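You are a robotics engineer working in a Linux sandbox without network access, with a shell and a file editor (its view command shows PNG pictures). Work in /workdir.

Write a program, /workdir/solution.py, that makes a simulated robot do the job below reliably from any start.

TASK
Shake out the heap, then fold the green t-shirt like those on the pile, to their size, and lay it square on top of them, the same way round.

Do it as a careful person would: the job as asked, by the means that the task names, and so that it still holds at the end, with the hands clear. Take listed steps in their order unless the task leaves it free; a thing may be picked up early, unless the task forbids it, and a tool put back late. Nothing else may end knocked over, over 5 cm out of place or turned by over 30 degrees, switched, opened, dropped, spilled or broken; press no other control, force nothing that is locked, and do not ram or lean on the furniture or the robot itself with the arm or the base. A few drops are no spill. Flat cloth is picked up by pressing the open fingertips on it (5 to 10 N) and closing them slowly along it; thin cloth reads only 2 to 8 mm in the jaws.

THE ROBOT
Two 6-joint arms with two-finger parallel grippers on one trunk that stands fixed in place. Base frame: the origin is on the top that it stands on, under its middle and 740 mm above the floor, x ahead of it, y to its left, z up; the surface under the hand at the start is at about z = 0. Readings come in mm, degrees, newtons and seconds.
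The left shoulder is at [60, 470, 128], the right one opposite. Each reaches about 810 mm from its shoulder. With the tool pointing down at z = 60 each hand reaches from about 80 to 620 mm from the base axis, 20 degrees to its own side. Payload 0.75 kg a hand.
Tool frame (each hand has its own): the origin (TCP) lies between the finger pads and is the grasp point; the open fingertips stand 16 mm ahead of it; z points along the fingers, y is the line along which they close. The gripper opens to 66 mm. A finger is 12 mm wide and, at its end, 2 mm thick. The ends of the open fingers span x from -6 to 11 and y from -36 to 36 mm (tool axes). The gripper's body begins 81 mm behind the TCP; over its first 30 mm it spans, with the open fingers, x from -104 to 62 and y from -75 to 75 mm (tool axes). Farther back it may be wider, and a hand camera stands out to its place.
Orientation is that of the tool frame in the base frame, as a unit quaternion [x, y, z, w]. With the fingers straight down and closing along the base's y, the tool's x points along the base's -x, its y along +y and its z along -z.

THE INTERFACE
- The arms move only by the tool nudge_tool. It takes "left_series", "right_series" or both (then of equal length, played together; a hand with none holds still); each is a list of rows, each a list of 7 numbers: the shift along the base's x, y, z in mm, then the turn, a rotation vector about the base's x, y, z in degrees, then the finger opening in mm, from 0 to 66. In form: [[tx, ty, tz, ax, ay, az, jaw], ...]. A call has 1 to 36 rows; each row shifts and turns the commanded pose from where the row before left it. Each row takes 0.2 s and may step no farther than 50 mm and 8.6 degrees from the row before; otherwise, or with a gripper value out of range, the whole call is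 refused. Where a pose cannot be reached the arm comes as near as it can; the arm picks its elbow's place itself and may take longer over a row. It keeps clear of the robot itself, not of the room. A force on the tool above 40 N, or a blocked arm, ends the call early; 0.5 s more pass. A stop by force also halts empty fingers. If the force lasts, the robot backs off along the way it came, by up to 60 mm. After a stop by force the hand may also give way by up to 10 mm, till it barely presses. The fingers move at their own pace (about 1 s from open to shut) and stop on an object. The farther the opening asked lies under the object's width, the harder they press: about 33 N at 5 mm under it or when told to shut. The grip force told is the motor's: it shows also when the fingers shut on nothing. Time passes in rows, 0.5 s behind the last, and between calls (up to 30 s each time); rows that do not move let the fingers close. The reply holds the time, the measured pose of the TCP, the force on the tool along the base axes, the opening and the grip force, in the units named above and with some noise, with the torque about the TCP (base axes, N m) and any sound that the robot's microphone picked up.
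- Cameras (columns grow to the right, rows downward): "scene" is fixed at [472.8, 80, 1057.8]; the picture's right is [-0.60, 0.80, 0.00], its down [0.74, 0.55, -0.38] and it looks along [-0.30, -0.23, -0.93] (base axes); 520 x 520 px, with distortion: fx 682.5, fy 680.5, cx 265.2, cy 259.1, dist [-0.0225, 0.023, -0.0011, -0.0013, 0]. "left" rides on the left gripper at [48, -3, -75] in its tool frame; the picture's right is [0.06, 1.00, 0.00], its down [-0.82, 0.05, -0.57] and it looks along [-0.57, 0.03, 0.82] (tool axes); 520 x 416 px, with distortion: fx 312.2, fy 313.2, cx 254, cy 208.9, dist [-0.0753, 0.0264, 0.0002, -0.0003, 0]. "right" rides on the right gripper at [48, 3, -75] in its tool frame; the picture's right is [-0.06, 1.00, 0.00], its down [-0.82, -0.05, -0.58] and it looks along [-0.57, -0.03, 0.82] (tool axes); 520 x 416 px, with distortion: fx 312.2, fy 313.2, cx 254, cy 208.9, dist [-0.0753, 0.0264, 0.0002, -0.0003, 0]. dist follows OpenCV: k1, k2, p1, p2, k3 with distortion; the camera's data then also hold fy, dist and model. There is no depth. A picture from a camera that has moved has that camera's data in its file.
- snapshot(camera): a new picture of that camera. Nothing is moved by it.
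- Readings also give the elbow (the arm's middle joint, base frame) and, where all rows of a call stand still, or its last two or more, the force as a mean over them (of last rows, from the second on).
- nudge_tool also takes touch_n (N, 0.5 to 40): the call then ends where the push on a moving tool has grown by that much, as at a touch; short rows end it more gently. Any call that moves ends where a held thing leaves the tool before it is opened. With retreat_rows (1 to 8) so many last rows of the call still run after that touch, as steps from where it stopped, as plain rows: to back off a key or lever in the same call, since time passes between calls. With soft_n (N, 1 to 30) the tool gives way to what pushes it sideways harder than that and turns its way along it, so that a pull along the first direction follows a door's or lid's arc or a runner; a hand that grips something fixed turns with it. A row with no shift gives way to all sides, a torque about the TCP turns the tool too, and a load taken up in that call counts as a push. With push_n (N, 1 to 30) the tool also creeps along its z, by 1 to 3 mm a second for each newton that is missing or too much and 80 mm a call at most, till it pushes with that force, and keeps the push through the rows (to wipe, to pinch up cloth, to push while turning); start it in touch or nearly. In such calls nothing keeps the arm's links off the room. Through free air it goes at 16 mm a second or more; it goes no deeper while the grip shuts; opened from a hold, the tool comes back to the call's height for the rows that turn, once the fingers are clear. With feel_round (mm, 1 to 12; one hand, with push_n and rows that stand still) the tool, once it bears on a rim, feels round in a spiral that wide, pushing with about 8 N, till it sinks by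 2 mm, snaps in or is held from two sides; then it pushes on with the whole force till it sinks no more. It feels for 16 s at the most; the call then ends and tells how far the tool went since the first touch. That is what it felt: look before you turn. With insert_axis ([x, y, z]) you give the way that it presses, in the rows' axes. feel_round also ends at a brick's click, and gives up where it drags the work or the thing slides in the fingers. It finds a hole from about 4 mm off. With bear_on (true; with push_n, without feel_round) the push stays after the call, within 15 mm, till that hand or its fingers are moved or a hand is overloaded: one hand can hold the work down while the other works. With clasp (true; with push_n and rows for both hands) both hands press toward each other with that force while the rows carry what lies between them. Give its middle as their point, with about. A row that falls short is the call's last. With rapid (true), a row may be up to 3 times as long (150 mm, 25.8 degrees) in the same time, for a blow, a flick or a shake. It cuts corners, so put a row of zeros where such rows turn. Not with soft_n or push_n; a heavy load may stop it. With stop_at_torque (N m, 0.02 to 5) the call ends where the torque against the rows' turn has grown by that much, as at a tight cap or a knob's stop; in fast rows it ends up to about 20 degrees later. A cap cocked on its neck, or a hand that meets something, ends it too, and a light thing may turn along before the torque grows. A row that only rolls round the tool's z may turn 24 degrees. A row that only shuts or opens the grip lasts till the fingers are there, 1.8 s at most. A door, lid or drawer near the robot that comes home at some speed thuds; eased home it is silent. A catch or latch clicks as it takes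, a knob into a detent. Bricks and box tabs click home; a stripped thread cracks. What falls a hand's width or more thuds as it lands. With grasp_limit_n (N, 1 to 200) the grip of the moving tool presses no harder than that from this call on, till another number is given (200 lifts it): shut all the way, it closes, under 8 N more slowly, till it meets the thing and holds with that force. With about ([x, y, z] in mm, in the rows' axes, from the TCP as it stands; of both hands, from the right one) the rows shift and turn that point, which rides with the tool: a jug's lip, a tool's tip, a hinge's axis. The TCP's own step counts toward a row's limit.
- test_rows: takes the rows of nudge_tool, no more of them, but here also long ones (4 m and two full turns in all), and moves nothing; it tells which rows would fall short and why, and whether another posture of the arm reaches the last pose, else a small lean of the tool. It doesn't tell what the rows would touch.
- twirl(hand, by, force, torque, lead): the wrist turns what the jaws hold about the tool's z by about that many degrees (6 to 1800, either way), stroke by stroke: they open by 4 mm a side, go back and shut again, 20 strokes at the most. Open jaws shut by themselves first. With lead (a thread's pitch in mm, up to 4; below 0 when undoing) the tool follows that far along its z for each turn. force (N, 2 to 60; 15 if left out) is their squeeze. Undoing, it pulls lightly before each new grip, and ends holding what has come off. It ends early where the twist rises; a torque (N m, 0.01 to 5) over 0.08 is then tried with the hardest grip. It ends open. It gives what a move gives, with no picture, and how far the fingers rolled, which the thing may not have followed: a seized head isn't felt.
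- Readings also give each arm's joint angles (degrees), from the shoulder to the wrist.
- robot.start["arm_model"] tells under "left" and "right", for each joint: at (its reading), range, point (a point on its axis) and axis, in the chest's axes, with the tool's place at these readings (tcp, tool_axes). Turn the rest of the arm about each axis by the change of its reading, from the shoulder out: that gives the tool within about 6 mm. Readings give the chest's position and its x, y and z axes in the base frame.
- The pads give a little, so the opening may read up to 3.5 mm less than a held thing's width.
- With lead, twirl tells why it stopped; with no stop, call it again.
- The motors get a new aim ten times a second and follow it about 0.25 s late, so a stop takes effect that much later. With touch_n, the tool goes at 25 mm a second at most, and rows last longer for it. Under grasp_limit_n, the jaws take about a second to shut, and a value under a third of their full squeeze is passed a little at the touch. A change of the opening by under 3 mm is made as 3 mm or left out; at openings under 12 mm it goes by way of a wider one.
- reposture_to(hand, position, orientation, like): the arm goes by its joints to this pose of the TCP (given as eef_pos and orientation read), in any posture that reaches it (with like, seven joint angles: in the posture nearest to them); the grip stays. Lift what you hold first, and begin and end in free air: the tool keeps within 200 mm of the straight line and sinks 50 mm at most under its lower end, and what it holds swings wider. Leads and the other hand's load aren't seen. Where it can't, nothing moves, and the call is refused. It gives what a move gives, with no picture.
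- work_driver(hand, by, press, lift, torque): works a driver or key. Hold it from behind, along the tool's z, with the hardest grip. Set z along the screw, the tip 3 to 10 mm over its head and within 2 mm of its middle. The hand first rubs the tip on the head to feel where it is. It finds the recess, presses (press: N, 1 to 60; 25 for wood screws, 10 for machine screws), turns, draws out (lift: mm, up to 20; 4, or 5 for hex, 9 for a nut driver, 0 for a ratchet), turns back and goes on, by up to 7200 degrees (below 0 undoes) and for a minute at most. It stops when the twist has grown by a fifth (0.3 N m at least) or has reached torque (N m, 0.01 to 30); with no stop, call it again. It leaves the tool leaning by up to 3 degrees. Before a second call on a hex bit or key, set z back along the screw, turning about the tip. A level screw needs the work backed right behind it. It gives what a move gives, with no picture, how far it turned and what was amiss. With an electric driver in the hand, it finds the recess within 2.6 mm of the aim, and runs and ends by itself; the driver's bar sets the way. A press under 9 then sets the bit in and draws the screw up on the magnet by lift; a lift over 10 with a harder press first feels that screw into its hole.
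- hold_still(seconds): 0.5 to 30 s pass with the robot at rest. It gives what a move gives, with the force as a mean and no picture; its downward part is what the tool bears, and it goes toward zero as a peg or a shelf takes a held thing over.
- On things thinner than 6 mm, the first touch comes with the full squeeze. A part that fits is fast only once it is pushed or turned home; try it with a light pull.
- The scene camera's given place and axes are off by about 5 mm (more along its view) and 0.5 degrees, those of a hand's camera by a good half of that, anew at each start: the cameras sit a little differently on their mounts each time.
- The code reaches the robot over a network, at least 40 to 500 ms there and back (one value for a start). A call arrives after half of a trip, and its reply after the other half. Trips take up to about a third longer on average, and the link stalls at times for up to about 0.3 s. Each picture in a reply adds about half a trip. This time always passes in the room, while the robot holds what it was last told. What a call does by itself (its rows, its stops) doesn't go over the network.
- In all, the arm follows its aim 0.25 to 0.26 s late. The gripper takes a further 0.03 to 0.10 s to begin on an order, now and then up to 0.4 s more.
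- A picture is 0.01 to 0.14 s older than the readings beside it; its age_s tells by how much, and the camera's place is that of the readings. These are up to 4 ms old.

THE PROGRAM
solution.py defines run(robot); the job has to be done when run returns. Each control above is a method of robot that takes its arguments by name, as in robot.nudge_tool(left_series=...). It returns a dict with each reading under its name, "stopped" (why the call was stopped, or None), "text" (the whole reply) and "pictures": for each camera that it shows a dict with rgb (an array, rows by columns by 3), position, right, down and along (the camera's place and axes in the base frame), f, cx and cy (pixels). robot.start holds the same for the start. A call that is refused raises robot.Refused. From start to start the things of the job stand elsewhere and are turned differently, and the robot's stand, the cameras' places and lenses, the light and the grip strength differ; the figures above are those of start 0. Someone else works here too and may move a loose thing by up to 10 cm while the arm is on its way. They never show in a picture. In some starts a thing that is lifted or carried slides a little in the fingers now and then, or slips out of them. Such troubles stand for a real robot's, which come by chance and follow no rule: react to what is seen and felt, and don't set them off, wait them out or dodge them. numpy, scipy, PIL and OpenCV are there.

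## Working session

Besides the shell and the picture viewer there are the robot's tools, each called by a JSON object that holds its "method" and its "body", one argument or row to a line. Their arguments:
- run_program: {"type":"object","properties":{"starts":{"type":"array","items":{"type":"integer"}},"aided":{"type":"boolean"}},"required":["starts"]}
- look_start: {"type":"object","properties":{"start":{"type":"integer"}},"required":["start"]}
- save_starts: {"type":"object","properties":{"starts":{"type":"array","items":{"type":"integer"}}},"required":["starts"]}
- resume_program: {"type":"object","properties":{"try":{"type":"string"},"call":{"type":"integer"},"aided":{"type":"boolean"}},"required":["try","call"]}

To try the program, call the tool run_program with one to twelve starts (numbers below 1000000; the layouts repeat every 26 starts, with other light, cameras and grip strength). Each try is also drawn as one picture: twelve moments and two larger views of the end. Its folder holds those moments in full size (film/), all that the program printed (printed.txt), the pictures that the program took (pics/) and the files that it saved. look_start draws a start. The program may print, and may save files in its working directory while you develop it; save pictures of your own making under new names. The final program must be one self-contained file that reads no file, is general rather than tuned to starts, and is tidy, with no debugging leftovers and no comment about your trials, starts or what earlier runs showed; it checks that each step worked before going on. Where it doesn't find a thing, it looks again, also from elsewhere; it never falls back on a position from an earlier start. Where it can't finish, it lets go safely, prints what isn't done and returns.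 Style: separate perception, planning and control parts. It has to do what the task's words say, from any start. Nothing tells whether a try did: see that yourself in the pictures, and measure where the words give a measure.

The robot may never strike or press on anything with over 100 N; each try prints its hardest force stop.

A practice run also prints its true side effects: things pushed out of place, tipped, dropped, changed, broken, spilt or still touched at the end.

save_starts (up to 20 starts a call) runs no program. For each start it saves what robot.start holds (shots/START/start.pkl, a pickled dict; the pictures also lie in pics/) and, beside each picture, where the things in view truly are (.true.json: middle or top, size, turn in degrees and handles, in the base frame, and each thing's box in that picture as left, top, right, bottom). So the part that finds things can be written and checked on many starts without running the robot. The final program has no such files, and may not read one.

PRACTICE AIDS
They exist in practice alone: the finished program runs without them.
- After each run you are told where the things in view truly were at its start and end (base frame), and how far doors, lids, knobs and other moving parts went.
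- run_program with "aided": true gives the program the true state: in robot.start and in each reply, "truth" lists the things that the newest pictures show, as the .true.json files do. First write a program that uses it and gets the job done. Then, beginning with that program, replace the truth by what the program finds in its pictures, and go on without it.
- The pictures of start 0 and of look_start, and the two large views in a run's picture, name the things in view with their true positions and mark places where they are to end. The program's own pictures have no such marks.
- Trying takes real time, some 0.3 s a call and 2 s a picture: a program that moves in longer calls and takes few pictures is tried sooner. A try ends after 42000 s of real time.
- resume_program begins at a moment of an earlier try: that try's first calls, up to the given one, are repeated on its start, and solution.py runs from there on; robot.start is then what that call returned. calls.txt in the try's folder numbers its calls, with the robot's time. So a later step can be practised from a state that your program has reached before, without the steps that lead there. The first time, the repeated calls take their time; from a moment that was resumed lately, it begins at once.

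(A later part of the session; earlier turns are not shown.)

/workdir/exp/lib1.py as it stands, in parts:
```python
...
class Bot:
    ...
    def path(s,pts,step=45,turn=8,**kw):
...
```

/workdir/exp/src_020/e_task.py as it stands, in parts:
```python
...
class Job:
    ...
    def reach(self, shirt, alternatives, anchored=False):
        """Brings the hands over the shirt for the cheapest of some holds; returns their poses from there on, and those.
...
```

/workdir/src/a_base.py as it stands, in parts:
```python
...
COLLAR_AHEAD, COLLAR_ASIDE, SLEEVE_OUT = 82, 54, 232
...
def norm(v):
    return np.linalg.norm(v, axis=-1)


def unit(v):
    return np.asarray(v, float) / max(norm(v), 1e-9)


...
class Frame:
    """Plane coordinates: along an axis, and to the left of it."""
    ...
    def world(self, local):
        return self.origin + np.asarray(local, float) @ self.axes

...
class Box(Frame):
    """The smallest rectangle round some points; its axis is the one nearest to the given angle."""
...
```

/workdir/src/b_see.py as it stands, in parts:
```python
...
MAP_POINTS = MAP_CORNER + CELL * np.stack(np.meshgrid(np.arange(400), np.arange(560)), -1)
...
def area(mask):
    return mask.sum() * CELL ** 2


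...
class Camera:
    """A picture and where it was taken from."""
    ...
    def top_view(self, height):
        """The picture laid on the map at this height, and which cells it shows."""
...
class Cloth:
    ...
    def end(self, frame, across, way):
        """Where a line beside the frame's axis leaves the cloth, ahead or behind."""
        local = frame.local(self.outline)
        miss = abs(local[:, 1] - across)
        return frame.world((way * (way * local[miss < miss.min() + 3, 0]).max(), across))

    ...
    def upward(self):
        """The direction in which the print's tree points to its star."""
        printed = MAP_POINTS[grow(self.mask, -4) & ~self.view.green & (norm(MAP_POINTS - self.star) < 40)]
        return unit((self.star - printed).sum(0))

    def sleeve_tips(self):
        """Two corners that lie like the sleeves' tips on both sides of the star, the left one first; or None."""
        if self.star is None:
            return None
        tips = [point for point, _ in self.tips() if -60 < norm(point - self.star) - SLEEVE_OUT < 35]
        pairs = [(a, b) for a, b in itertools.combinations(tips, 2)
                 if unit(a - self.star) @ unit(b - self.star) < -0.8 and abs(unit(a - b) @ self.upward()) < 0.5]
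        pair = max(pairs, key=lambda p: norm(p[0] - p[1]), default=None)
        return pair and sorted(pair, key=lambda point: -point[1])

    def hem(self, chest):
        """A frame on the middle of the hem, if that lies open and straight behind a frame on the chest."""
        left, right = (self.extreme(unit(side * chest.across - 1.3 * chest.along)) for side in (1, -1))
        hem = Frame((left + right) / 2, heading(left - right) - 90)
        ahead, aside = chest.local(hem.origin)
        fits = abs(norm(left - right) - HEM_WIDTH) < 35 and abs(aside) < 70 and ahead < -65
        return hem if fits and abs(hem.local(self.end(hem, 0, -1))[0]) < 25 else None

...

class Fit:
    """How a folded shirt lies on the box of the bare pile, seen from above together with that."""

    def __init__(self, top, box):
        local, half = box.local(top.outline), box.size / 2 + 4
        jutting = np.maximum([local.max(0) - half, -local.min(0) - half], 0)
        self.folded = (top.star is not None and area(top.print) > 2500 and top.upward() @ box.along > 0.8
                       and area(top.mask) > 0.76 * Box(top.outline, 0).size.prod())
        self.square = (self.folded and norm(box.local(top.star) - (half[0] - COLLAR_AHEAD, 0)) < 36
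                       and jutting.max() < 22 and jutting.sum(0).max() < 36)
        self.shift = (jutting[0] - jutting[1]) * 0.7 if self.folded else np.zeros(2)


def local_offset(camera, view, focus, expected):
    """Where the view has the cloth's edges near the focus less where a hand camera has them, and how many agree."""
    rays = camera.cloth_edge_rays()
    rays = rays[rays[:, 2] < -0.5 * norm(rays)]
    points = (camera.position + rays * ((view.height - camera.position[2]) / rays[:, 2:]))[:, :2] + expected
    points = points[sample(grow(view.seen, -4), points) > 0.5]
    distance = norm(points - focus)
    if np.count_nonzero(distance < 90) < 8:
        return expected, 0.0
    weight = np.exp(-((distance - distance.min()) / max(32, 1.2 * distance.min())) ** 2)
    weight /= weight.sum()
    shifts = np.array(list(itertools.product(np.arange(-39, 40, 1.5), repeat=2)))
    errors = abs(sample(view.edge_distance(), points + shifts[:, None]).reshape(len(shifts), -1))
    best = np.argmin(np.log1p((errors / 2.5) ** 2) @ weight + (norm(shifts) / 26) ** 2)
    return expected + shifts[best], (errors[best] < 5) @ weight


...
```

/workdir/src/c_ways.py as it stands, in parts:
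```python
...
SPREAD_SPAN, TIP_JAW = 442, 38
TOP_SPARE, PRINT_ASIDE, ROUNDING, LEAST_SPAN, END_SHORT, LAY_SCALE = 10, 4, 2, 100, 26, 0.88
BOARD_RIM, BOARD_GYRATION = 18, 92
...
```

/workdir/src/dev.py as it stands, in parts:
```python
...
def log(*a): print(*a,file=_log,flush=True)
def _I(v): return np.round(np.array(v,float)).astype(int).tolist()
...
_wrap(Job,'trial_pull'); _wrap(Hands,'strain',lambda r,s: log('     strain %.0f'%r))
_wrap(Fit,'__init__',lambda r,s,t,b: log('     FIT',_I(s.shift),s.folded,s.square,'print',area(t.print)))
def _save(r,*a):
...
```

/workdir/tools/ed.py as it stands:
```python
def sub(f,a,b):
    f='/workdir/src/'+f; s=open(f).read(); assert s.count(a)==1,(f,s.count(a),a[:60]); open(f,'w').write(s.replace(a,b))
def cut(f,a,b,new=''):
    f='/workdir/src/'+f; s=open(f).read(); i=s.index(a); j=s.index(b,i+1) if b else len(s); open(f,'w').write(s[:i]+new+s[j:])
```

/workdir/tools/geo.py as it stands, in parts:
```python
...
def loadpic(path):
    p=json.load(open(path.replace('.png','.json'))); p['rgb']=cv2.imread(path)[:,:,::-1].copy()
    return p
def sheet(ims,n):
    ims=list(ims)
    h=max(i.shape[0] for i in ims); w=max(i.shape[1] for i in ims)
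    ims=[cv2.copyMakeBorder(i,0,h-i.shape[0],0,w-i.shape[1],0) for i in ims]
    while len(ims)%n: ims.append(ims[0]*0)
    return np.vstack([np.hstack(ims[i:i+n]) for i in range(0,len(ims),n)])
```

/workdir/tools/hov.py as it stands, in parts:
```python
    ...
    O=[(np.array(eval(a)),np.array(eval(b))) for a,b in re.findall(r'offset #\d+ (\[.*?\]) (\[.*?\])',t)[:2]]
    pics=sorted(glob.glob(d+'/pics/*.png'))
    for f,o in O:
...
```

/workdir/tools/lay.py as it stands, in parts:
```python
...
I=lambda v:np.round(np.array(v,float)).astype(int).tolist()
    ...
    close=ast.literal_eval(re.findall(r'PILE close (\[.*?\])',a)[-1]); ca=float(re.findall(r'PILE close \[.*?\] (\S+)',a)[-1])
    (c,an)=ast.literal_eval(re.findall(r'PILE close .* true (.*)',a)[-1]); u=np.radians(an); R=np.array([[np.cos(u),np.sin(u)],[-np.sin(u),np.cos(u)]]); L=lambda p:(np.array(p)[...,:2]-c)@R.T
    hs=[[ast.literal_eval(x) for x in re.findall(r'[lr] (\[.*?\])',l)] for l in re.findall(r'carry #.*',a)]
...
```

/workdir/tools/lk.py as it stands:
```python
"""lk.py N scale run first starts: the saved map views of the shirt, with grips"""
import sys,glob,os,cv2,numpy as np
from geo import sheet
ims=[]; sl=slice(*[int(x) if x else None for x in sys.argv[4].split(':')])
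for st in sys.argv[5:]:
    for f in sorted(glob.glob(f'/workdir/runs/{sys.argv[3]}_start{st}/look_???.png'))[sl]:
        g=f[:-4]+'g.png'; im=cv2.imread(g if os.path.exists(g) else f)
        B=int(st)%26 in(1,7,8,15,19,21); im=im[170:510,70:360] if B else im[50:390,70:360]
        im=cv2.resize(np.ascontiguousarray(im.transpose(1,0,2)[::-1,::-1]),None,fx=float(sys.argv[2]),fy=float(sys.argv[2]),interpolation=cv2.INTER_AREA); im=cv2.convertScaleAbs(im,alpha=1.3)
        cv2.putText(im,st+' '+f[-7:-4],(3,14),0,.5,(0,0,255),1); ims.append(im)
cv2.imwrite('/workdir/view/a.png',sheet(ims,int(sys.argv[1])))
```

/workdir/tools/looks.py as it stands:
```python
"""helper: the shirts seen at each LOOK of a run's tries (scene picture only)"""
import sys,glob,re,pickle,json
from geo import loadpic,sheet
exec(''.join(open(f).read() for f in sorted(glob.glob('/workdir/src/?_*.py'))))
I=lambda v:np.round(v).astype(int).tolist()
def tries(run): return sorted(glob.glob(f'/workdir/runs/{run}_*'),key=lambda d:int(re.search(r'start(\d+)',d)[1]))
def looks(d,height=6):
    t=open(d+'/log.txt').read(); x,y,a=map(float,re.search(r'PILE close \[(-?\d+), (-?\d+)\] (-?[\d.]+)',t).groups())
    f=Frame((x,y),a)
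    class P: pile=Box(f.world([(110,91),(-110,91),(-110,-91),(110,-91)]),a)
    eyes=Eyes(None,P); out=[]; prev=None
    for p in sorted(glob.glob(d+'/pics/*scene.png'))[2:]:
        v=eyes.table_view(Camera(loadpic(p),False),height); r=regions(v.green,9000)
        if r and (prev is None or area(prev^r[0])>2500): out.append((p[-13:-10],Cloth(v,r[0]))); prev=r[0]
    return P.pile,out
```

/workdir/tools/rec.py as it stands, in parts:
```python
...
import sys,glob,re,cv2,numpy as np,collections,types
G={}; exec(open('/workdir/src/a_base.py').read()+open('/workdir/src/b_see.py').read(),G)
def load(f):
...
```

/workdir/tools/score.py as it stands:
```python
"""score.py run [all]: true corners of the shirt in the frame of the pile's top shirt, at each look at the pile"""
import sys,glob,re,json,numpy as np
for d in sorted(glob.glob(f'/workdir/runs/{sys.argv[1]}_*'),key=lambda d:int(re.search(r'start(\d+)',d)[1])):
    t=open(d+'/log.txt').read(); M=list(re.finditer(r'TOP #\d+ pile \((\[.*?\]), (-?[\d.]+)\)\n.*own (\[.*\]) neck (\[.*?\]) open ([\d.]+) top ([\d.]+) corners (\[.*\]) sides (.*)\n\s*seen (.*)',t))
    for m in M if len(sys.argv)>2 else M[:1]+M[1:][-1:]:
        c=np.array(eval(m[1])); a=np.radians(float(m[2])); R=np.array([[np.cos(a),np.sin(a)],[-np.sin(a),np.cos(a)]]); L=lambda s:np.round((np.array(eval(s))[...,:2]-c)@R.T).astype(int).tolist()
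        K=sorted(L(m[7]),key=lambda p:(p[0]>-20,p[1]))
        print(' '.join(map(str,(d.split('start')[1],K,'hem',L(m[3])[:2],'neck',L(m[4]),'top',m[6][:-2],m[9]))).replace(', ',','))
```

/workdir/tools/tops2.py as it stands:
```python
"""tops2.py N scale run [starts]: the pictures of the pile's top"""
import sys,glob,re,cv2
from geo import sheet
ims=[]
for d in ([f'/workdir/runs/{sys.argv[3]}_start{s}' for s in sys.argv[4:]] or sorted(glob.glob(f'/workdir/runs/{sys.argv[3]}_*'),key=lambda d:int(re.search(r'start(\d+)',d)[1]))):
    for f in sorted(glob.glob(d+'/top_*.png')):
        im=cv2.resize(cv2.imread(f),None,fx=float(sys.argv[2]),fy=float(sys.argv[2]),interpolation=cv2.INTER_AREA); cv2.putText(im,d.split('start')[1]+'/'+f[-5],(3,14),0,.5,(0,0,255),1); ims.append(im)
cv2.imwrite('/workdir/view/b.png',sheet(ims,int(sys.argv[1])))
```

{"method": "run_program", "body": {
  "starts": [8,21,27,2,13,28,29,30,31,33,32,35],
  "aided": true
}}

```text
start 8: the program ran to its end; ended at 311 s after 131 calls; force stops 0; side effects: none; picture: runs/028_start8/film.png
truly, at the start (base frame, mm): green t-shirt middle [215.0, 146.0, 32.0], its own corners (two of the hem, then the upper outer ends) [[137.0, 137.0, 1.0], [209.0, 149.0, 1.0], [271.0, 51.0, 1.0], [156.0, 219.0, 1.0]], the middle of its top edge [301.0, 129.0, 5.0], 21% lying open
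truly, at the end (base frame, mm): green t-shirt middle [267.0, 194.0, 13.0], its own corners (two of the hem, then the upper outer ends) [[259.0, 388.0, 38.0], [324.0, 213.0, 14.0], [349.0, 11.0, 8.0], [146.0, 141.0, 6.0]], the middle of its top edge [309.0, 29.0, 15.0], 37% lying open; folded green t-shirt middle [32.0, -204.0, 39.0], turned -82.0 degrees; advent wreath leaflet middle [293.0, -821.0, 93.0], turned -92.0 degrees; folded green t-shirt middle [44.0, -193.0, 18.0], turned -85.0 degrees; pile board middle [37.0, -199.0, 4.0], turned -84.0 degrees
Starting over: the shirt does not lie neatly on the pile
Not done: dev time limit

start 21: the program ran to its end; ended at 231 s after 93 calls; force stops 0; side effects: none; picture: runs/028_start21/film.png
truly, at the start (base frame, mm): green t-shirt middle [171.0, 190.0, 32.0], its own corners (two of the hem, then the upper outer ends) [[93.0, 178.0, 1.0], [164.0, 193.0, 1.0], [230.0, 97.0, 1.0], [109.0, 262.0, 1.0]], the middle of its top edge [257.0, 176.0, 5.0], 20% lying open; advent wreath leaflet middle [301.0, -812.0, 93.0], turned -87.0 degrees; folded green t-shirt middle [53.0, -236.0, 39.0], turned -81.0 degrees
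truly, at the end (base frame, mm): green t-shirt middle [11.0, -243.0, 63.0], its own corners (two of the hem, then the upper outer ends) [[72.0, -186.0, 63.0], [68.0, -343.0, 30.0], [58.0, -224.0, 62.0], [49.0, -260.0, 81.0]], the middle of its top edge [125.0, -214.0, 51.0], 29% lying open; folded green t-shirt middle [53.0, -236.0, 39.0], turned -82.0 degrees; folded green t-shirt middle [64.0, -228.0, 18.0], turned -84.0 degrees; pile board middle [57.0, -231.0, 4.0], turned -83.0 degrees; advent wreath leaflet middle [301.0, -812.0, 93.0], turned -87.0 degrees

start 27: the program ran to its end; ended at 220 s after 114 calls; force stops 0; side effects: none; picture: runs/028_start27/film.png
truly, at the start (base frame, mm): green t-shirt middle [160.0, 97.0, 32.0], its own corners (two of the hem, then the upper outer ends) [[81.0, 105.0, 1.0], [154.0, 101.0, 1.0], [193.0, -8.0, 1.0], [118.0, 181.0, 1.0]], the middle of its top edge [239.0, 61.0, 5.0], 21% lying open; advent wreath leaflet middle [307.0, -836.0, 93.0], turned -88.0 degrees; folded green t-shirt middle [80.0, -240.0, 39.0], turned -100.0 degrees; folded green t-shirt middle [90.0, -241.0, 18.0], turned -103.0 degrees; pile board middle [86.0, -236.0, 4.0], turned -101.0 degrees
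truly, at the end (base frame, mm): green t-shirt middle [56.0, -235.0, 65.0], its own corners (two of the hem, then the upper outer ends) [[129.0, -182.0, 59.0], [100.0, -260.0, 56.0], [115.0, -234.0, 51.0], [134.0, -252.0, 62.0]], the middle of its top edge [175.0, -280.0, 51.0], 32% lying open; folded green t-shirt middle [90.0, -241.0, 18.0], turned -103.0 degrees; pile board middle [86.0, -236.0, 4.0], turned -101.0 degrees; advent wreath leaflet middle [307.0, -836.0, 93.0], turned -88.0 degrees

start 2: the program ran to its end; ended at 207 s after 102 calls; force stops 0; side effects: none; picture: runs/028_start2/film.png
truly, at the start (base frame, mm): green t-shirt middle [137.0, -160.0, 32.0], its own corners (two of the hem, then the upper outer ends) [[216.0, -147.0, 1.0], [145.0, -163.0, 1.0], [79.0, -67.0, 1.0], [200.0, -231.0, 1.0]], the middle of its top edge [52.0, -146.0, 5.0], 21% lying open; folded green t-shirt middle [293.0, 265.0, 39.0], turned 84.0 degrees; folded green t-shirt middle [283.0, 266.0, 18.0], turned 82.0 degrees; pile board middle [287.0, 261.0, 4.0], turned 83.0 degrees
truly, at the end (base frame, mm): green t-shirt middle [319.0, 258.0, 68.0], its own corners (two of the hem, then the upper outer ends) [[251.0, 214.0, 58.0], [253.0, 308.0, 54.0], [294.0, 253.0, 63.0], [259.0, 290.0, 82.0]], the middle of its top edge [206.0, 271.0, 52.0], 27% lying open; folded green t-shirt middle [294.0, 263.0, 39.0], turned 85.0 degrees; folded green t-shirt middle [284.0, 264.0, 18.0], turned 83.0 degrees; pile board middle [287.0, 261.0, 4.0], turned 83.0 degrees

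start 13: the program ran to its end; ended at 234 s after 127 calls; force stops 0; side effects: none; picture: runs/028_start13/film.png
truly, at the start (base frame, mm): green t-shirt middle [239.0, -58.0, 32.0], its own corners (two of the hem, then the upper outer ends) [[317.0, -67.0, 1.0], [245.0, -63.0, 1.0], [206.0, 47.0, 1.0], [280.0, -143.0, 1.0]], the middle of its top edge [160.0, -22.0, 5.0], 21% lying open; folded green t-shirt middle [306.0, 324.0, 39.0], turned 108.0 degrees; folded green t-shirt middle [297.0, 311.0, 18.0], turned 106.0 degrees; pile board middle [302.0, 318.0, 4.0], turned 107.0 degrees
truly, at the end (base frame, mm): green t-shirt middle [329.0, 336.0, 68.0], its own corners (two of the hem, then the upper outer ends) [[243.0, 254.0, 58.0], [239.0, 367.0, 53.0], [307.0, 320.0, 62.0], [283.0, 308.0, 69.0]], the middle of its top edge [225.0, 295.0, 53.0], 26% lying open; folded green t-shirt middle [304.0, 331.0, 39.0], turned 108.0 degrees; folded green t-shirt middle [295.0, 318.0, 18.0], turned 105.0 degrees; pile board middle [300.0, 325.0, 4.0], turned 106.0 degrees

start 28: the program ran to its end; ended at 233 s after 121 calls; force stops 0; side effects: none; picture: runs/028_start28/film.png
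truly, at the start (base frame, mm): green t-shirt middle [137.0, -160.0, 32.0], its own corners (two of the hem, then the upper outer ends) [[216.0, -147.0, 1.0], [145.0, -163.0, 1.0], [79.0, -67.0, 1.0], [200.0, -231.0, 1.0]], the middle of its top edge [52.0, -146.0, 5.0], 21% lying open; folded green t-shirt middle [293.0, 265.0, 39.0], turned 84.0 degrees; folded green t-shirt middle [283.0, 266.0, 18.0], turned 82.0 degrees; pile board middle [287.0, 261.0, 4.0], turned 83.0 degrees
truly, at the end (base frame, mm): green t-shirt middle [321.0, 249.0, 67.0], its own corners (two of the hem, then the upper outer ends) [[289.0, 173.0, 52.0], [258.0, 293.0, 56.0], [292.0, 232.0, 62.0], [264.0, 254.0, 70.0]], the middle of its top edge [190.0, 258.0, 51.0], 29% lying open; folded green t-shirt middle [293.0, 265.0, 39.0], turned 84.0 degrees; folded green t-shirt middle [283.0, 266.0, 18.0], turned 82.0 degrees; pile board middle [287.0, 261.0, 4.0], turned 83.0 degrees

start 29: the program ran to its end; ended at 253 s after 115 calls; force stops 0; side effects: none; picture: runs/028_start29/film.png
truly, at the start (base frame, mm): green t-shirt middle [308.0, -178.0, 32.0], its own corners (two of the hem, then the upper outer ends) [[387.0, -178.0, 1.0], [315.0, -182.0, 1.0], [265.0, -77.0, 1.0], [358.0, -258.0, 1.0]], the middle of its top edge [226.0, -151.0, 5.0], 21% lying open; folded green t-shirt middle [341.0, 308.0, 39.0], turned 98.0 degrees; folded green t-shirt middle [329.0, 297.0, 18.0], turned 96.0 degrees; pile board middle [336.0, 303.0, 4.0], turned 97.0 degrees
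truly, at the end (base frame, mm): green t-shirt middle [187.0, -77.0, 10.0], its own corners (two of the hem, then the upper outer ends) [[122.0, 194.0, 6.0], [151.0, 61.0, 21.0], [90.0, -231.0, 21.0], [380.0, -27.0, 8.0]], the middle of its top edge [228.0, -229.0, 2.0], 55% lying open; folded green t-shirt middle [341.0, 308.0, 39.0], turned 98.0 degrees; folded green t-shirt middle [329.0, 297.0, 18.0], turned 96.0 degrees; pile board middle [336.0, 303.0, 4.0], turned 97.0 degrees
Not done: dev time limit

start 30: the program ran to its end; ended at 263 s after 123 calls; force stops 0; side effects: none; picture: runs/028_start30/film.png
truly, at the start (base frame, mm): green t-shirt middle [176.0, -69.0, 32.0], its own corners (two of the hem, then the upper outer ends) [[249.0, -99.0, 1.0], [181.0, -75.0, 1.0], [175.0, 42.0, 1.0], [192.0, -162.0, 1.0]], the middle of its top edge [111.0, -11.0, 5.0], 20% lying open; folded green t-shirt middle [312.0, 275.0, 39.0], turned 109.0 degrees; folded green t-shirt middle [303.0, 267.0, 18.0], turned 106.0 degrees; pile board middle [308.0, 269.0, 4.0], turned 107.0 degrees
truly, at the end (base frame, mm): green t-shirt middle [217.0, -114.0, 6.0], its own corners (two of the hem, then the upper outer ends) [[143.0, 162.0, 2.0], [285.0, -54.0, 1.0], [133.0, -295.0, 24.0], [416.0, -26.0, 1.0]], the middle of its top edge [294.0, -259.0, 2.0], 63% lying open; folded green t-shirt middle [311.0, 277.0, 39.0], turned 108.0 degrees; folded green t-shirt middle [302.0, 269.0, 18.0], turned 105.0 degrees; pile board middle [308.0, 271.0, 4.0], turned 106.0 degrees
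Starting over: the cloth slipped out of the fingers
Not done: dev time limit

start 31: the program ran to its end; ended at 303 s after 142 calls; force stops 0; side effects: none; picture: runs/028_start31/film.png
truly, at the start (base frame, mm): green t-shirt middle [268.0, -141.0, 32.0], its own corners (two of the hem, then the upper outer ends) [[340.0, -175.0, 1.0], [272.0, -148.0, 1.0], [271.0, -31.0, 1.0], [279.0, -235.0, 1.0]], the middle of its top edge [205.0, -82.0, 5.0], 20% lying open; folded green t-shirt middle [319.0, 275.0, 39.0], turned 80.0 degrees; folded green t-shirt middle [309.0, 278.0, 18.0], turned 77.0 degrees; pile board middle [313.0, 271.0, 4.0], turned 78.0 degrees
truly, at the end (base frame, mm): green t-shirt middle [233.0, -31.0, 11.0], its own corners (two of the hem, then the upper outer ends) [[317.0, -244.0, 2.0], [81.0, -195.0, 5.0], [153.0, 51.0, 28.0], [310.0, -3.0, 1.0]], the middle of its top edge [286.0, 76.0, 15.0], 62% lying open; folded green t-shirt middle [319.0, 275.0, 39.0], turned 80.0 degrees; folded green t-shirt middle [309.0, 278.0, 18.0], turned 77.0 degrees; pile board middle [313.0, 271.0, 4.0], turned 78.0 degrees
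Starting over: the cloth slipped out of the fingers
Not done: dev time limit

start 33: the program ran to its end; ended at 208 s after 112 calls; force stops 0; side effects: none; picture: runs/028_start33/film.png
truly, at the start (base frame, mm): green t-shirt middle [193.0, 193.0, 32.0], its own corners (two of the hem, then the upper outer ends) [[126.0, 152.0, 1.0], [186.0, 193.0, 1.0], [284.0, 130.0, 1.0], [109.0, 235.0, 1.0]], the middle of its top edge [278.0, 213.0, 5.0], 20% lying open; folded green t-shirt middle [202.0, -261.0, 39.0], turned -96.0 degrees; folded green t-shirt middle [212.0, -261.0, 18.0], turned -98.0 degrees; pile board middle [208.0, -257.0, 4.0], turned -97.0 degrees; advent wreath leaflet middle [470.0, -788.0, 93.0], turned -83.0 degrees
truly, at the end (base frame, mm): green t-shirt middle [180.0, -251.0, 65.0], its own corners (two of the hem, then the upper outer ends) [[263.0, -222.0, 60.0], [235.0, -320.0, 55.0], [231.0, -253.0, 61.0], [239.0, -277.0, 75.0]], the middle of its top edge [288.0, -252.0, 51.0], 29% lying open; folded green t-shirt middle [202.0, -261.0, 39.0], turned -96.0 degrees; folded green t-shirt middle [212.0, -261.0, 18.0], turned -98.0 degrees; pile board middle [208.0, -257.0, 4.0], turned -97.0 degrees

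start 32: the program ran to its end; ended at 300 s after 126 calls; force stops 0; side effects: none; picture: runs/028_start32/film.png
truly, at the start (base frame, mm): green t-shirt middle [230.0, -170.0, 32.0], its own corners (two of the hem, then the upper outer ends) [[309.0, -176.0, 1.0], [237.0, -175.0, 1.0], [195.0, -66.0, 1.0], [274.0, -254.0, 1.0]], the middle of its top edge [150.0, -136.0, 5.0], 21% lying open; folded green t-shirt middle [288.0, 268.0, 39.0], turned 112.0 degrees; folded green t-shirt middle [280.0, 257.0, 18.0], turned 109.0 degrees; pile board middle [285.0, 261.0, 4.0], turned 110.0 degrees
truly, at the end (base frame, mm): green t-shirt middle [258.0, -104.0, 8.0], its own corners (two of the hem, then the upper outer ends) [[366.0, 134.0, 8.0], [183.0, 81.0, 2.0], [226.0, -247.0, 3.0], [454.0, -176.0, 1.0]], the middle of its top edge [239.0, -292.0, 2.0], 74% lying open; folded green t-shirt middle [288.0, 268.0, 39.0], turned 112.0 degrees; folded green t-shirt middle [280.0, 257.0, 18.0], turned 109.0 degrees; pile board middle [285.0, 261.0, 4.0], turned 110.0 degrees
Starting over: stopped in row 2 (right hand): the held thing left the tool; the commanded pose is now the measured one
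Not done: dev time limit

start 35: the program ran to its end; ended at 287 s after 127 calls; force stops 0; side effects: none; picture: runs/028_start35/film.png
truly, at the start (base frame, mm): green t-shirt middle [86.0, -184.0, 32.0], its own corners (two of the hem, then the upper outer ends) [[165.0, -178.0, 1.0], [92.0, -187.0, 1.0], [34.0, -86.0, 1.0], [142.0, -260.0, 1.0]], the middle of its top edge [1.0, -163.0, 5.0], 20% lying open; folded green t-shirt middle [329.0, 292.0, 39.0], turned 85.0 degrees; folded green t-shirt middle [318.0, 290.0, 18.0], turned 82.0 degrees; pile board middle [323.0, 288.0, 4.0], turned 83.0 degrees
truly, at the end (base frame, mm): green t-shirt middle [244.0, -108.0, 6.0], its own corners (two of the hem, then the upper outer ends) [[361.0, 120.0, 5.0], [127.0, 63.0, 1.0], [250.0, -206.0, 10.0], [456.0, -214.0, 11.0]], the middle of its top edge [212.0, -299.0, 2.0], 73% lying open; folded green t-shirt middle [329.0, 292.0, 39.0], turned 85.0 degrees; folded green t-shirt middle [318.0, 290.0, 18.0], turned 82.0 degrees; pile board middle [323.0, 288.0, 4.0], turned 83.0 degrees
Starting over: the cloth slipped out of the fingers
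Not done: dev time limit
```

```bash
cd /workdir/tools; cat > steps.sh <<'E'
#!/bin/bash
# steps.sh run: one line per try
for d in $(ls -d /workdir/runs/$1_* | sort -V); do echo -n "${d##*start}: "; grep -E "STEP|strain|SETBACK|DROP|FIT|CRASH|Traceback|  !|REPOST" $d/log.txt | sed 's/STEP //; s/ *strain /s/; s/SETBACK in \([a-z_]*\) : \(.\{0,28\}\).*/!\1(\2)/; s/hang_by_/h_/; s/fold_first_side/F1/; s/fold_second_side/F2/; s/drag_by_corner/drag/; s/ *! .*out of reach.*short by \([0-9]*\).*/short\1/; s/ *! stopped.*//; s/ print.*//; s/  */ /g' | uniq | tr '\n' ' ' | cut -c1-600; echo; done
E
chmod +x steps.sh; ./steps.sh 028; python score.py 028 all; python lk.py 9 0.68 028 1: 29 30 31 35 32
```

```text
2: h_sleeves F1 s-1 s7 F2 stack check_pile  FIT [-11, 6] True True 

8: h_sleeves F1 s1 s2 F2 stack short7 check_pile  FIT [-8, -18] True False !check_pile(the shirt does not lie neatl) recover take_off_pile drag 

13: h_sleeves F1 s-4 s6 F2 stack push_pile check_pile  FIT [-10, 4] True True push_pile 

21: h_sleeves F1 s6 F2 stack check_pile  FIT [-15, -9] True True 

27: h_sleeves F1 s-4 s1 F2 stack check_pile  FIT [-14, -5] True True 

28: VARIANT _DROP=('h_sleeves','left','right') h_sleeves DROP ('left', 'right') !carry(the cloth slipped out of the) recover h_sleeves F1 s2 s7 F2 stack check_pile  FIT [-13, 14] True True 

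29: VARIANT _DROP=('h_sleeves','right') h_sleeves DROP ('right',) !carry(the cloth slipped out of the) recover h_sleeves h_corners drag h_corners h_apex 

30: VARIANT _DROP=('F1','left') h_sleeves F1 s1 s2 DROP ('left',) !carry(the cloth slipped out of the) recover drag h_corners h_sleeves 

31: VARIANT _DROP=('F1','left','right') h_sleeves F1 s1 s6 DROP ('left', 'right') !carry(the cloth slipped out of the) recover drag h_corners h_apex h_corners h_apex h_corners h_apex h_corners drag 

32: VARIANT _DROP=('stack','right') h_sleeves F1 s5 s65 s63  !play(stopped in row 2 (right hand) recover h_sleeves F1 s5 s67 s49 s31 s7 F2 

33: VARIANT _DROP=('h_sleeves','left','right') h_sleeves DROP ('left', 'right') !carry(the cloth slipped out of the) recover h_sleeves F1 s10 s8 F2 stack check_pile  FIT [-9, 9] True True 

35: VARIANT _DROP=('F1','right') h_sleeves short10 F1 s9 s10 DROP ('right',) !carry(the cloth slipped out of the) recover drag h_corners h_sleeves F1 s6 s12 F2 

2 [[-113,-85],[-117,83],[81,-92],[83,101]] hem [[39,53],[45,-41]] neck [88,0] top 98 over [-8,12] [20,1] fill 0.87 star [34,12]
8 [[-119,-91],[-111,102],[57,-116],[85,70]] hem [[47,35],[63,-77]] neck [84,-14] top 95 over [-8,5] [16,31] fill 0.87 star [16,-8]
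8 [[-119,-91],[-111,102],[57,-116],[85,70]] hem [[47,35],[63,-77]] neck [84,-14] top 95 over [-8,5] [16,31] fill 0.87 star [17,-8]
13 [[-108,-79],[-113,78],[67,-88],[77,96]] hem [[81,55],[51,-54]] neck [86,11] top 101 over [-8,10] [18,4] fill 0.85 star [25,10]
21 [[-132,-92],[-113,100],[61,-74],[68,93]] hem [[26,47],[0,-108]] neck [74,12] top 99 over [-6,8] [26,21] fill 0.84 star [12,2]
27 [[-115,-86],[-113,89],[86,-111],[87,96]] hem [[38,66],[23,-16]] neck [101,-23] top 94 over [0,11] [23,19] fill 0.85 star [29,-20]
28 [[-120,-75],[-130,80],[104,-64],[68,120]] hem [[-6,92],[38,-24]] neck [102,18] top 95 over [8,24] [26,-7] fill 0.85 star [34,15]
33 [[-123,-79],[-118,99],[79,-89],[80,110]] hem [[57,45],[39,-55]] neck [85,18] top 90 over [-11,17] [17,0] fill 0.91 star [32,10]
```

View /workdir/view/a.png

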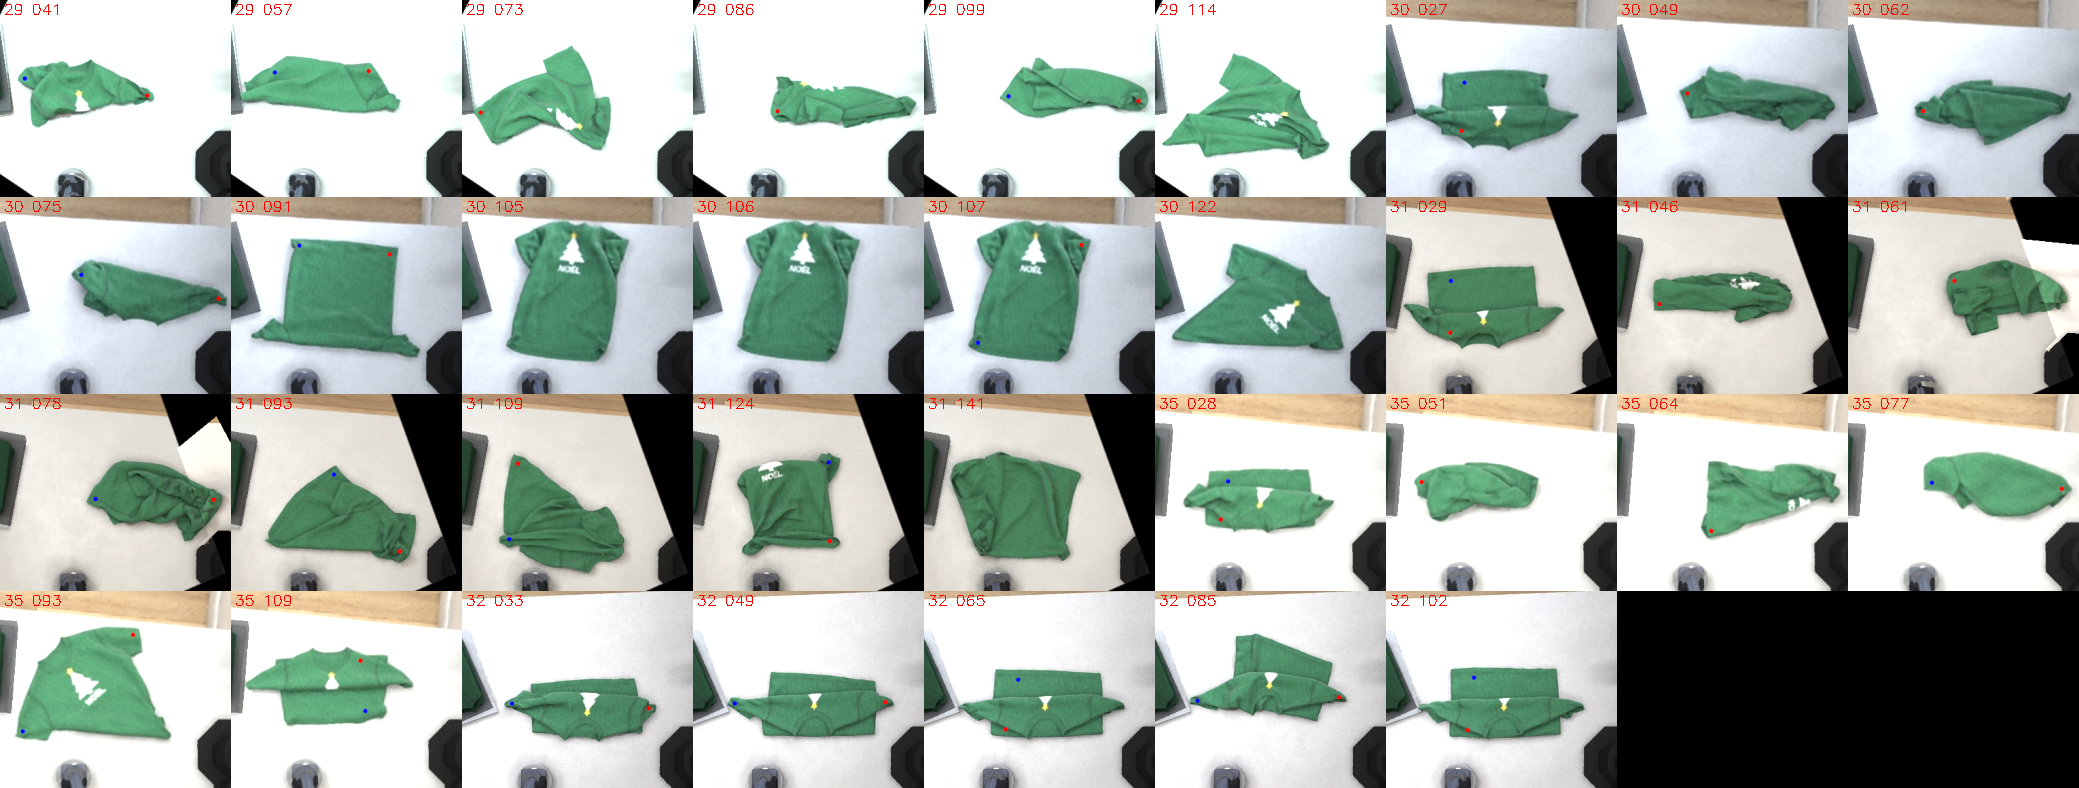

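```bash
cd /workdir/tools; python lay.py 028 | sed 's/, /,/g'; for s in 2 8 13 21 27 28 33; do echo -n "$s: "; sed '/TOP #/,$d' ../runs/028_start$s/log.txt | grep "     star " | tail -3 | tr -s ' \n' ' '; echo; done; grep -E "shut|strain|carry|  !" ../runs/028_start32/log.txt | grep -A9 "strain 6[57]" | cut -c1-30,65-200; grep -E "LOOK #10[567]|SETBACK|blocked|plan cost" ../runs/028_start30/log.txt | sed -n '/LOOK #105/,/LOOK #107/p' | cut -c1-150 | uniq | head -8; python tops2.py 8 0.8 028
```

```text
028  2 close [-6,0] 0 hands [[-92,-54],[-87,53]] neck-h [-177,-8] off [[-12,-4],[-3,1]] | neck [88,0] fold [[-113,-85],[-117,83]] star [-151,-4]
028  8 close [-4,3] -2 hands [[-83,-60],[-77,52]] neck-h [172,-2] off [[2,0],[0,-2]] | neck [84,-14] fold [[-119,-91],[-111,102]] star [-145,-16]
028 13 close [-7,1] 0 hands [[-93,-53],[-90,55]] neck-h [-179,-14] off [[2,-9],[4,-18]] | neck [86,11] fold [[-108,-79],[-113,78]] star [-150,-9]
028 21 close [-17,1] -1 hands [[-105,-62],[-92,52]] neck-h [180,28] off [[-9,9],[-1,-4]] | neck [75,10] fold [[-134,-89],[-111,102]] star [-147,-9]
028 27 close [8,-3] 0 hands [[-82,-56],[-82,54]] neck-h [190,-21] off [[-4,1],[-14,12]] | neck [101,-23] fold [[-115,-86],[-113,89]] star [-154,0]
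028 28 close [-9,2] -1 hands [[-98,-42],[-97,65]] neck-h [-201,-5] off [[-15,-6],[-5,-1]] | neck [102,18] fold [[-120,-75],[-130,80]] star [-155,3]
028 33 close [-2,2] 0 hands [[-85,-61],[-87,58]] neck-h [177,19] off [[-2,-4],[8,1]] | neck [85,18] fold [[-123,-79],[-118,99]] star [-148,-8]
2:  star left [22, 5] [-45, 0, 0] star right [32, -2] [-75, 24, -44] star scene [20, 8] 0 0 
8:  star right [21, -3] [90, 0, 0] star left [25, 0] [45, -12, -33] star scene [25, -4] -1 0 
13:  star right None [6, 0, 0] star left [27, -1] [-45, 0, 0] star right [18, 11] [-75, 24, -44] 
21:  star right [8, 2] [90, 0, -11] star left [18, -9] [30, -24, -33] star scene [10, 3] -1 0 
27:  star right [44, -10] [75, 0, -11] star left [27, 3] [45, -24, -33] star scene [20, 2] 0 0 
28:  star left [20, 2] [-45, 0, 0] star right [33, 1] [-90, 0, -55] star scene [16, 7] -1 0 
33:  star right [24, 3] [45, 0, 0] star left [23, 3] [75, -24, -44] star scene [26, 0] 0 0 
     strain 65
  shut #75 t184.6 w3425 | r [1[8,-7,0] w3.6/12
  shut #76 t186.3 w3502 | r [1[8,-8,1] w3.0/21
     strain 63
     ! stopped in row 2 (rightol; the commanded pose is now the measured one
  shut #78 t188.9 w3598 | r [1F[0,0,1] w0.0/0
  shut #95 t223.0 w4092 | l [21,2,8] w4.0/21 | r [249,-319,0] c[244,-321,10,64,0,0] F[2,-3,11] w2.9/21
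carry #96 t226.8 w4227 | l [28 F[4,-7,6] w4.0 | r [290,-330,388] c[285,-335,394,90,0,33] F[4,1,4] w2.7
carry #98 t235.2 w4481 | l [22F[0,-1,2] w4.0 | r [219,-330,10] c[225,-335,13,90,24,33] F[-3,0,1] w2.5
  shut #110 t266.3 w4970 | l [2,2,8] w4.0/7 | r [143,-9,6] c[139,-15,10,0,0,11] F[0,4,9] w5.3/21
--
     strain 67
  shut #112 t269.8 w5067 | r [6,-2,1] w3.6/11
  shut #113 t271.4 w5110 | r [5,-6,0] w3.2/21
     strain 49
  shut #114 t273.2 w5154 | r [2,-6,0] w3.2/7
  shut #115 t274.3 w5180 | r [3,-1,1] w2.7/21
     strain 31
  shut #116 t276.0 w5215 | r [0,-4,1] w2.5/2
  shut #117 t277.7 w5253 | r [1,0,1] w1.7/21
     strain 7
LOOK #105 centre [280, -91] area 108688 print 5084 star [447, -110] diag 465
LOOK #106 centre [280, -91] area 108696 print 5100 star [447, -110] diag 465
LOOK #107 centre [280, -91] area 108720 print 5080 star [447, -110] diag 465
```

View /workdir/view/b.png

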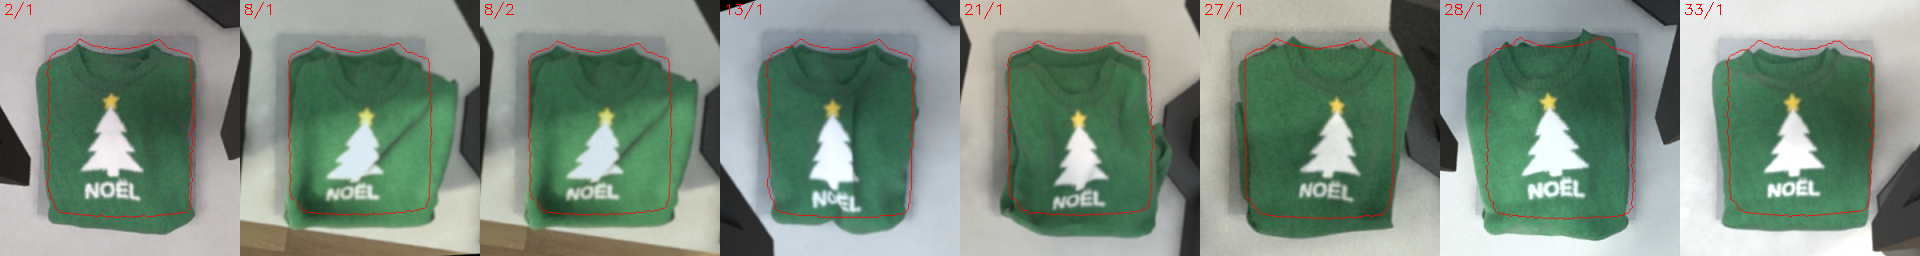

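```bash
cd /workdir/tools
cat > hangs.py <<'E'
"""hangs.py N half run picks starts: scene pictures round the pile during the stacking"""
from looks import *
import ast,os
ims=[]; R=int(sys.argv[2])
for st in sys.argv[5:]:
    d=f'/workdir/runs/{sys.argv[3]}_start{st}'; t=open(d+'/log.txt').read().split('TOP #')[0]; (c,an)=ast.literal_eval(re.findall(r'PILE close .* true (.*)',t)[-1])
    P=sorted(glob.glob(d+'/pics/*.png')); k=''.join('s' if 'scene' in p else 'h' for p in P).index('hhsssssssh')+2
    for i in ast.literal_eval(sys.argv[4]):
        A,B=np.meshgrid(np.linspace(R,-R,256),np.linspace(R,-R,256),indexing='ij'); MAP_POINTS=Frame(c,an).world(np.dstack([A,B])); import looks; looks.MAP_POINTS=MAP_POINTS
        im=cv2.convertScaleAbs(Camera(loadpic(P[k+i]),False).top_view(55)[0][...,::-1],alpha=1.3); cv2.rectangle(im,I(128-np.array([94,114])*128/R),I(128+np.array([94,114])*128/R),(0,0,255)); cv2.putText(im,f'{st}/{i}',(3,14),0,.5,(0,0,255),1); ims.append(im)
cv2.imwrite('/workdir/view/a.png',sheet(ims,int(sys.argv[1])))
E
python hangs.py 8 220 028 "(0,3,4,6)" 2 8 21 27 28 33
```

```text
(no output)
```

View /workdir/view/a.png

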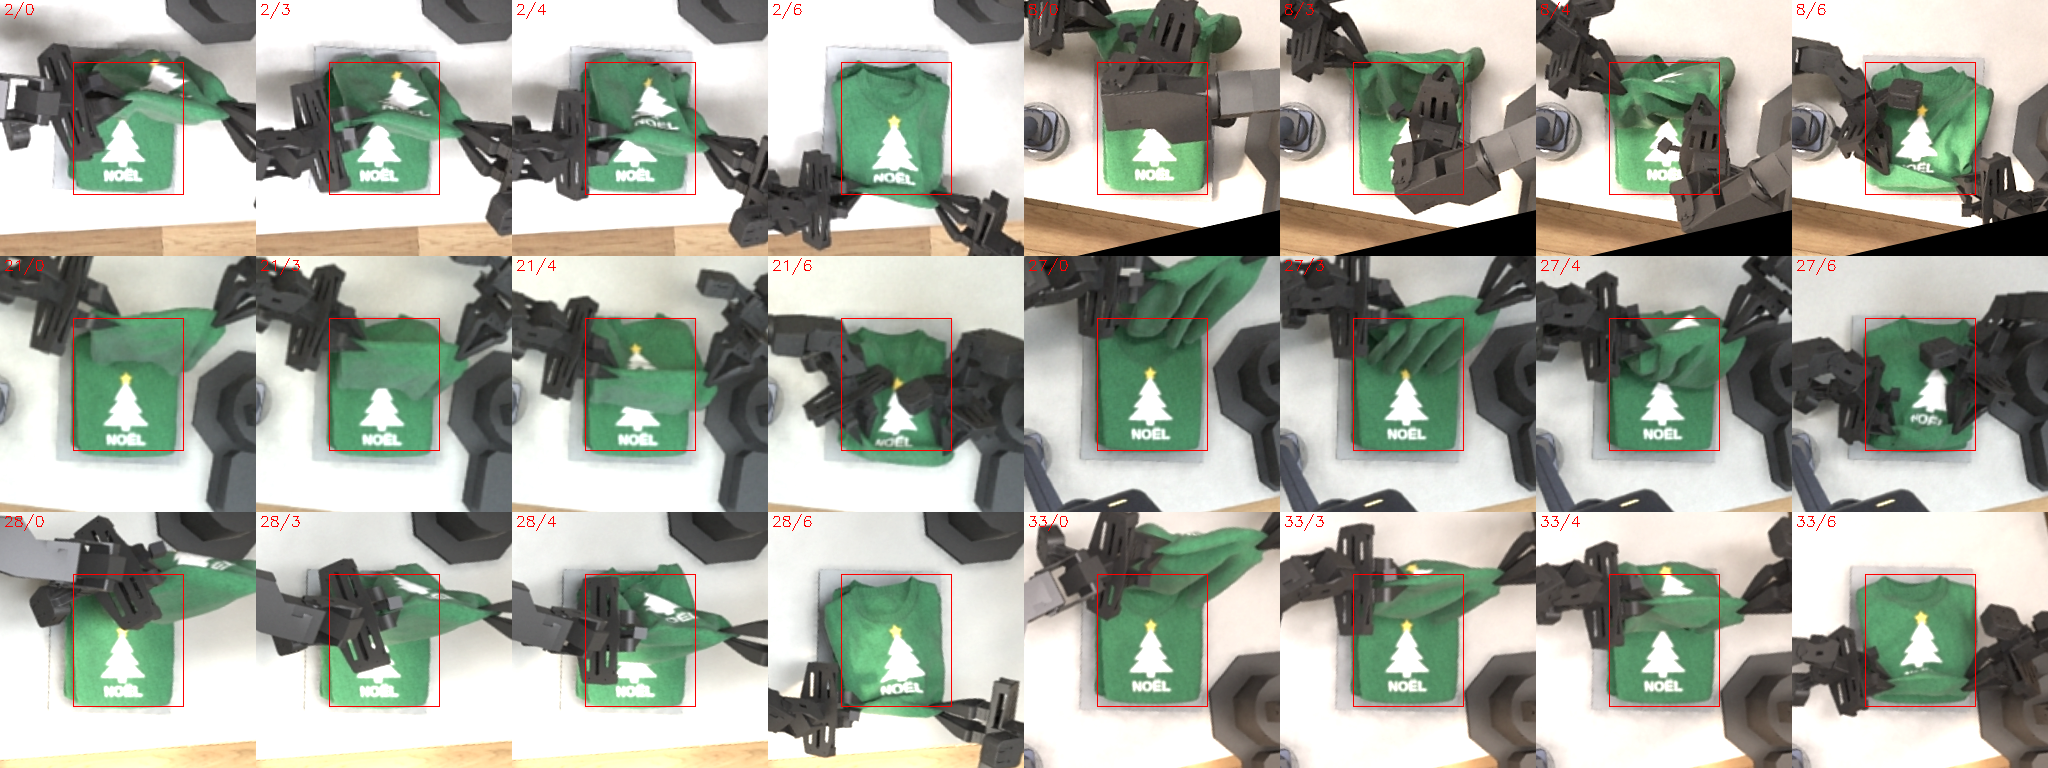

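```bash
cd /workdir/tools; cat > /tmp/e1.py <<'E'
import sys; sys.path.insert(0,'/workdir/tools')
from ed import *
sub('c_ways.py','= 10, 4, 2, 100, 26, 0.88','= 6, 4, 2, 100, 37, 0.87')
cut('b_see.py','class Fit:','def local_offset','''class Fit:
    """How a folded shirt lies on the box of the bare pile, seen from above together with that."""

    def __init__(self, top, box):
        local, half = box.local(top.outline), box.size / 2 + 4
        sides = np.hstack([local, -local]).T
        jutting = np.maximum(sides.max(1).reshape(2, 2) - half, 0)
        self.poking = (sides.max(1) - np.percentile(sides, 90, axis=1)).max()
        self.folded = (top.star is not None and area(top.print) > 2500 and top.upward() @ box.along > 0.8
                       and area(top.mask) > 0.76 * Box(top.outline, 0).size.prod())
        self.square = (self.folded and norm(box.local(top.star) - (half[0] - COLLAR_AHEAD, 0)) < 36
                       and jutting.max() < 22 and jutting.sum(0).max() < 32 and self.poking < 17)
        self.shift = (jutting[0] - jutting[1]) * 0.7 if self.folded else np.zeros(2)


''')
sub('dev.py',"_I(s.shift)","_I(s.shift),_I(s.poking)")
cut('b_see.py','    def sleeve_tips(self)','    def hem(self','''    def sleeve_tips(self, slack=60):
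        """Two corners that lie like the sleeves' tips on both sides of the star, the left one first; or None."""
        if self.star is None:
            return None
        tips = [point for point, _ in self.tips() if -slack < norm(point - self.star) - SLEEVE_OUT < 35]
        pairs = [(a, b) for a, b in itertools.combinations(tips, 2)
                 if unit(a - self.star) @ unit(b - self.star) < -0.8 and abs(unit(a - b) @ self.upward()) < 0.5]
        pair = max(pairs, key=lambda p: norm(p[0] - p[1]), default=None)
        return pair and sorted(pair, key=lambda point: -point[1])

''')
E
python /tmp/e1.py; cat rec.py; python lk.py 5 1.2 028 0: 29 28 33 >/dev/null; grep -E "STEP|shut|tee own" ../runs/028_start29/log.txt | cut -c1-175 | head -12
```

```text
"""rec.py runs: what the recognisers say of all saved looks"""
import sys,glob,re,cv2,numpy as np,collections,types
G={}; exec(open('/workdir/src/a_base.py').read()+open('/workdir/src/b_see.py').read(),G)
def load(f):
    m=cv2.imread(f[:-4]+'m.png',0); v=G['TopView'].__new__(G['TopView']); v.rgb=cv2.imread(f)[...,::-1].copy(); v.green=m>=100; v.seen=m%100>0; v.height=4
    v.table_light=np.percentile(v.rgb.mean(-1)[v.seen&~v.green],60); return G['Cloth'](v,G['regions'](v.green,9000)[0])
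if __name__=='__main__':
    C=collections.defaultdict(list)
    for run in sys.argv[1:]:
        for d in glob.glob(f'/workdir/runs/{run}_start*'):
            last='start'
            for l in open(d+'/log.txt'):
                if l.startswith('STEP') and l.split()[1] not in('fold_second_side','stack','push_pile'): last=l.split()[1]
                m=re.match(r'LOOK #(\d+) c',l); f=m and f'{d}/look_{int(m[1]):03d}.png'
                if m and last!='fold_first_side' and glob.glob(f[:-4]+'m.png'):
                    c=load(f); s=c.sleeve_tips(); C[last,'ends' if s and c.ends() else 'sleeves' if s else '-','tee' if c.tee() else '-','print' if G['area'](c.print)>600 else '-'].append(f"{run[1:]}/{d.split('start')[1]}/{m[1]}")
    for k in sorted(C): print(k,len(C[k]),*C[k][:7])
     tee own [[387, -178, 1], [315, -182, 1], [265, -77, 1], [358, -258, 1]] neck [226, -151, 5] open 0.21 top 111.0 corners [[406, -235], [267, -58], [212, -128], [373, -282]
STEP hang_by_sleeves
  shut #25 t40.5 w353 | l [268,-83,2] c[267,-84,10,-98,0,11] F[-3,9,8] w3.4/33 | r [363,-260,1] c[363,-262,10,-63,0,-11] F[2,0,9] w3.4/32
  shut #28 t46.9 w678 | r [285,-278,384] c[283,-282,395,-90,0,-22] F[0,2,0] w0.0/24
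STEP recover
     tee own [[308, 93, 1], [229, -2, 2], [259, -226, 16], [199, 106, 5]] neck [346, -5, 28] open 0.3 top 70.0 corners [[285, -223], [318, 157], [178, 118], [250, -234]] sides
STEP hang_by_sleeves
  shut #50 t95.8 w1732 | l [312,130,3] c[317,132,10,-72,0,11] F[-3,3,8] w6.6/26 | r [269,-219,1] c[272,-225,10,52,0,0] F[-2,1,10] w2.9/33
     tee own [[294, 145, 13], [300, -32, 1], [246, -267, 14], [247, 88, 8]] neck [323, -154, 2] open 0.38 top 34.0 corners [[304, 174], [249, 183], [223, -269], [350, -203]] s
STEP hang_by_corners
  shut #66 t136.2 w3032 | l [335,83,6] c[335,79,10,-149,0,11] F[-2,2,10] w3.7/13 | r [341,-184,4] c[342,-187,10,144,0,11] F[2,2,9] w4.3/33
     tee own [[225, 177, 7], [269, 41, 39], [247, -205, 12], [398, -113, 8]] neck [175, -178, 16] open 0.47 top 51.0 corners [[411, -112], [218, 180], [122, 115], [162, -220]]
```

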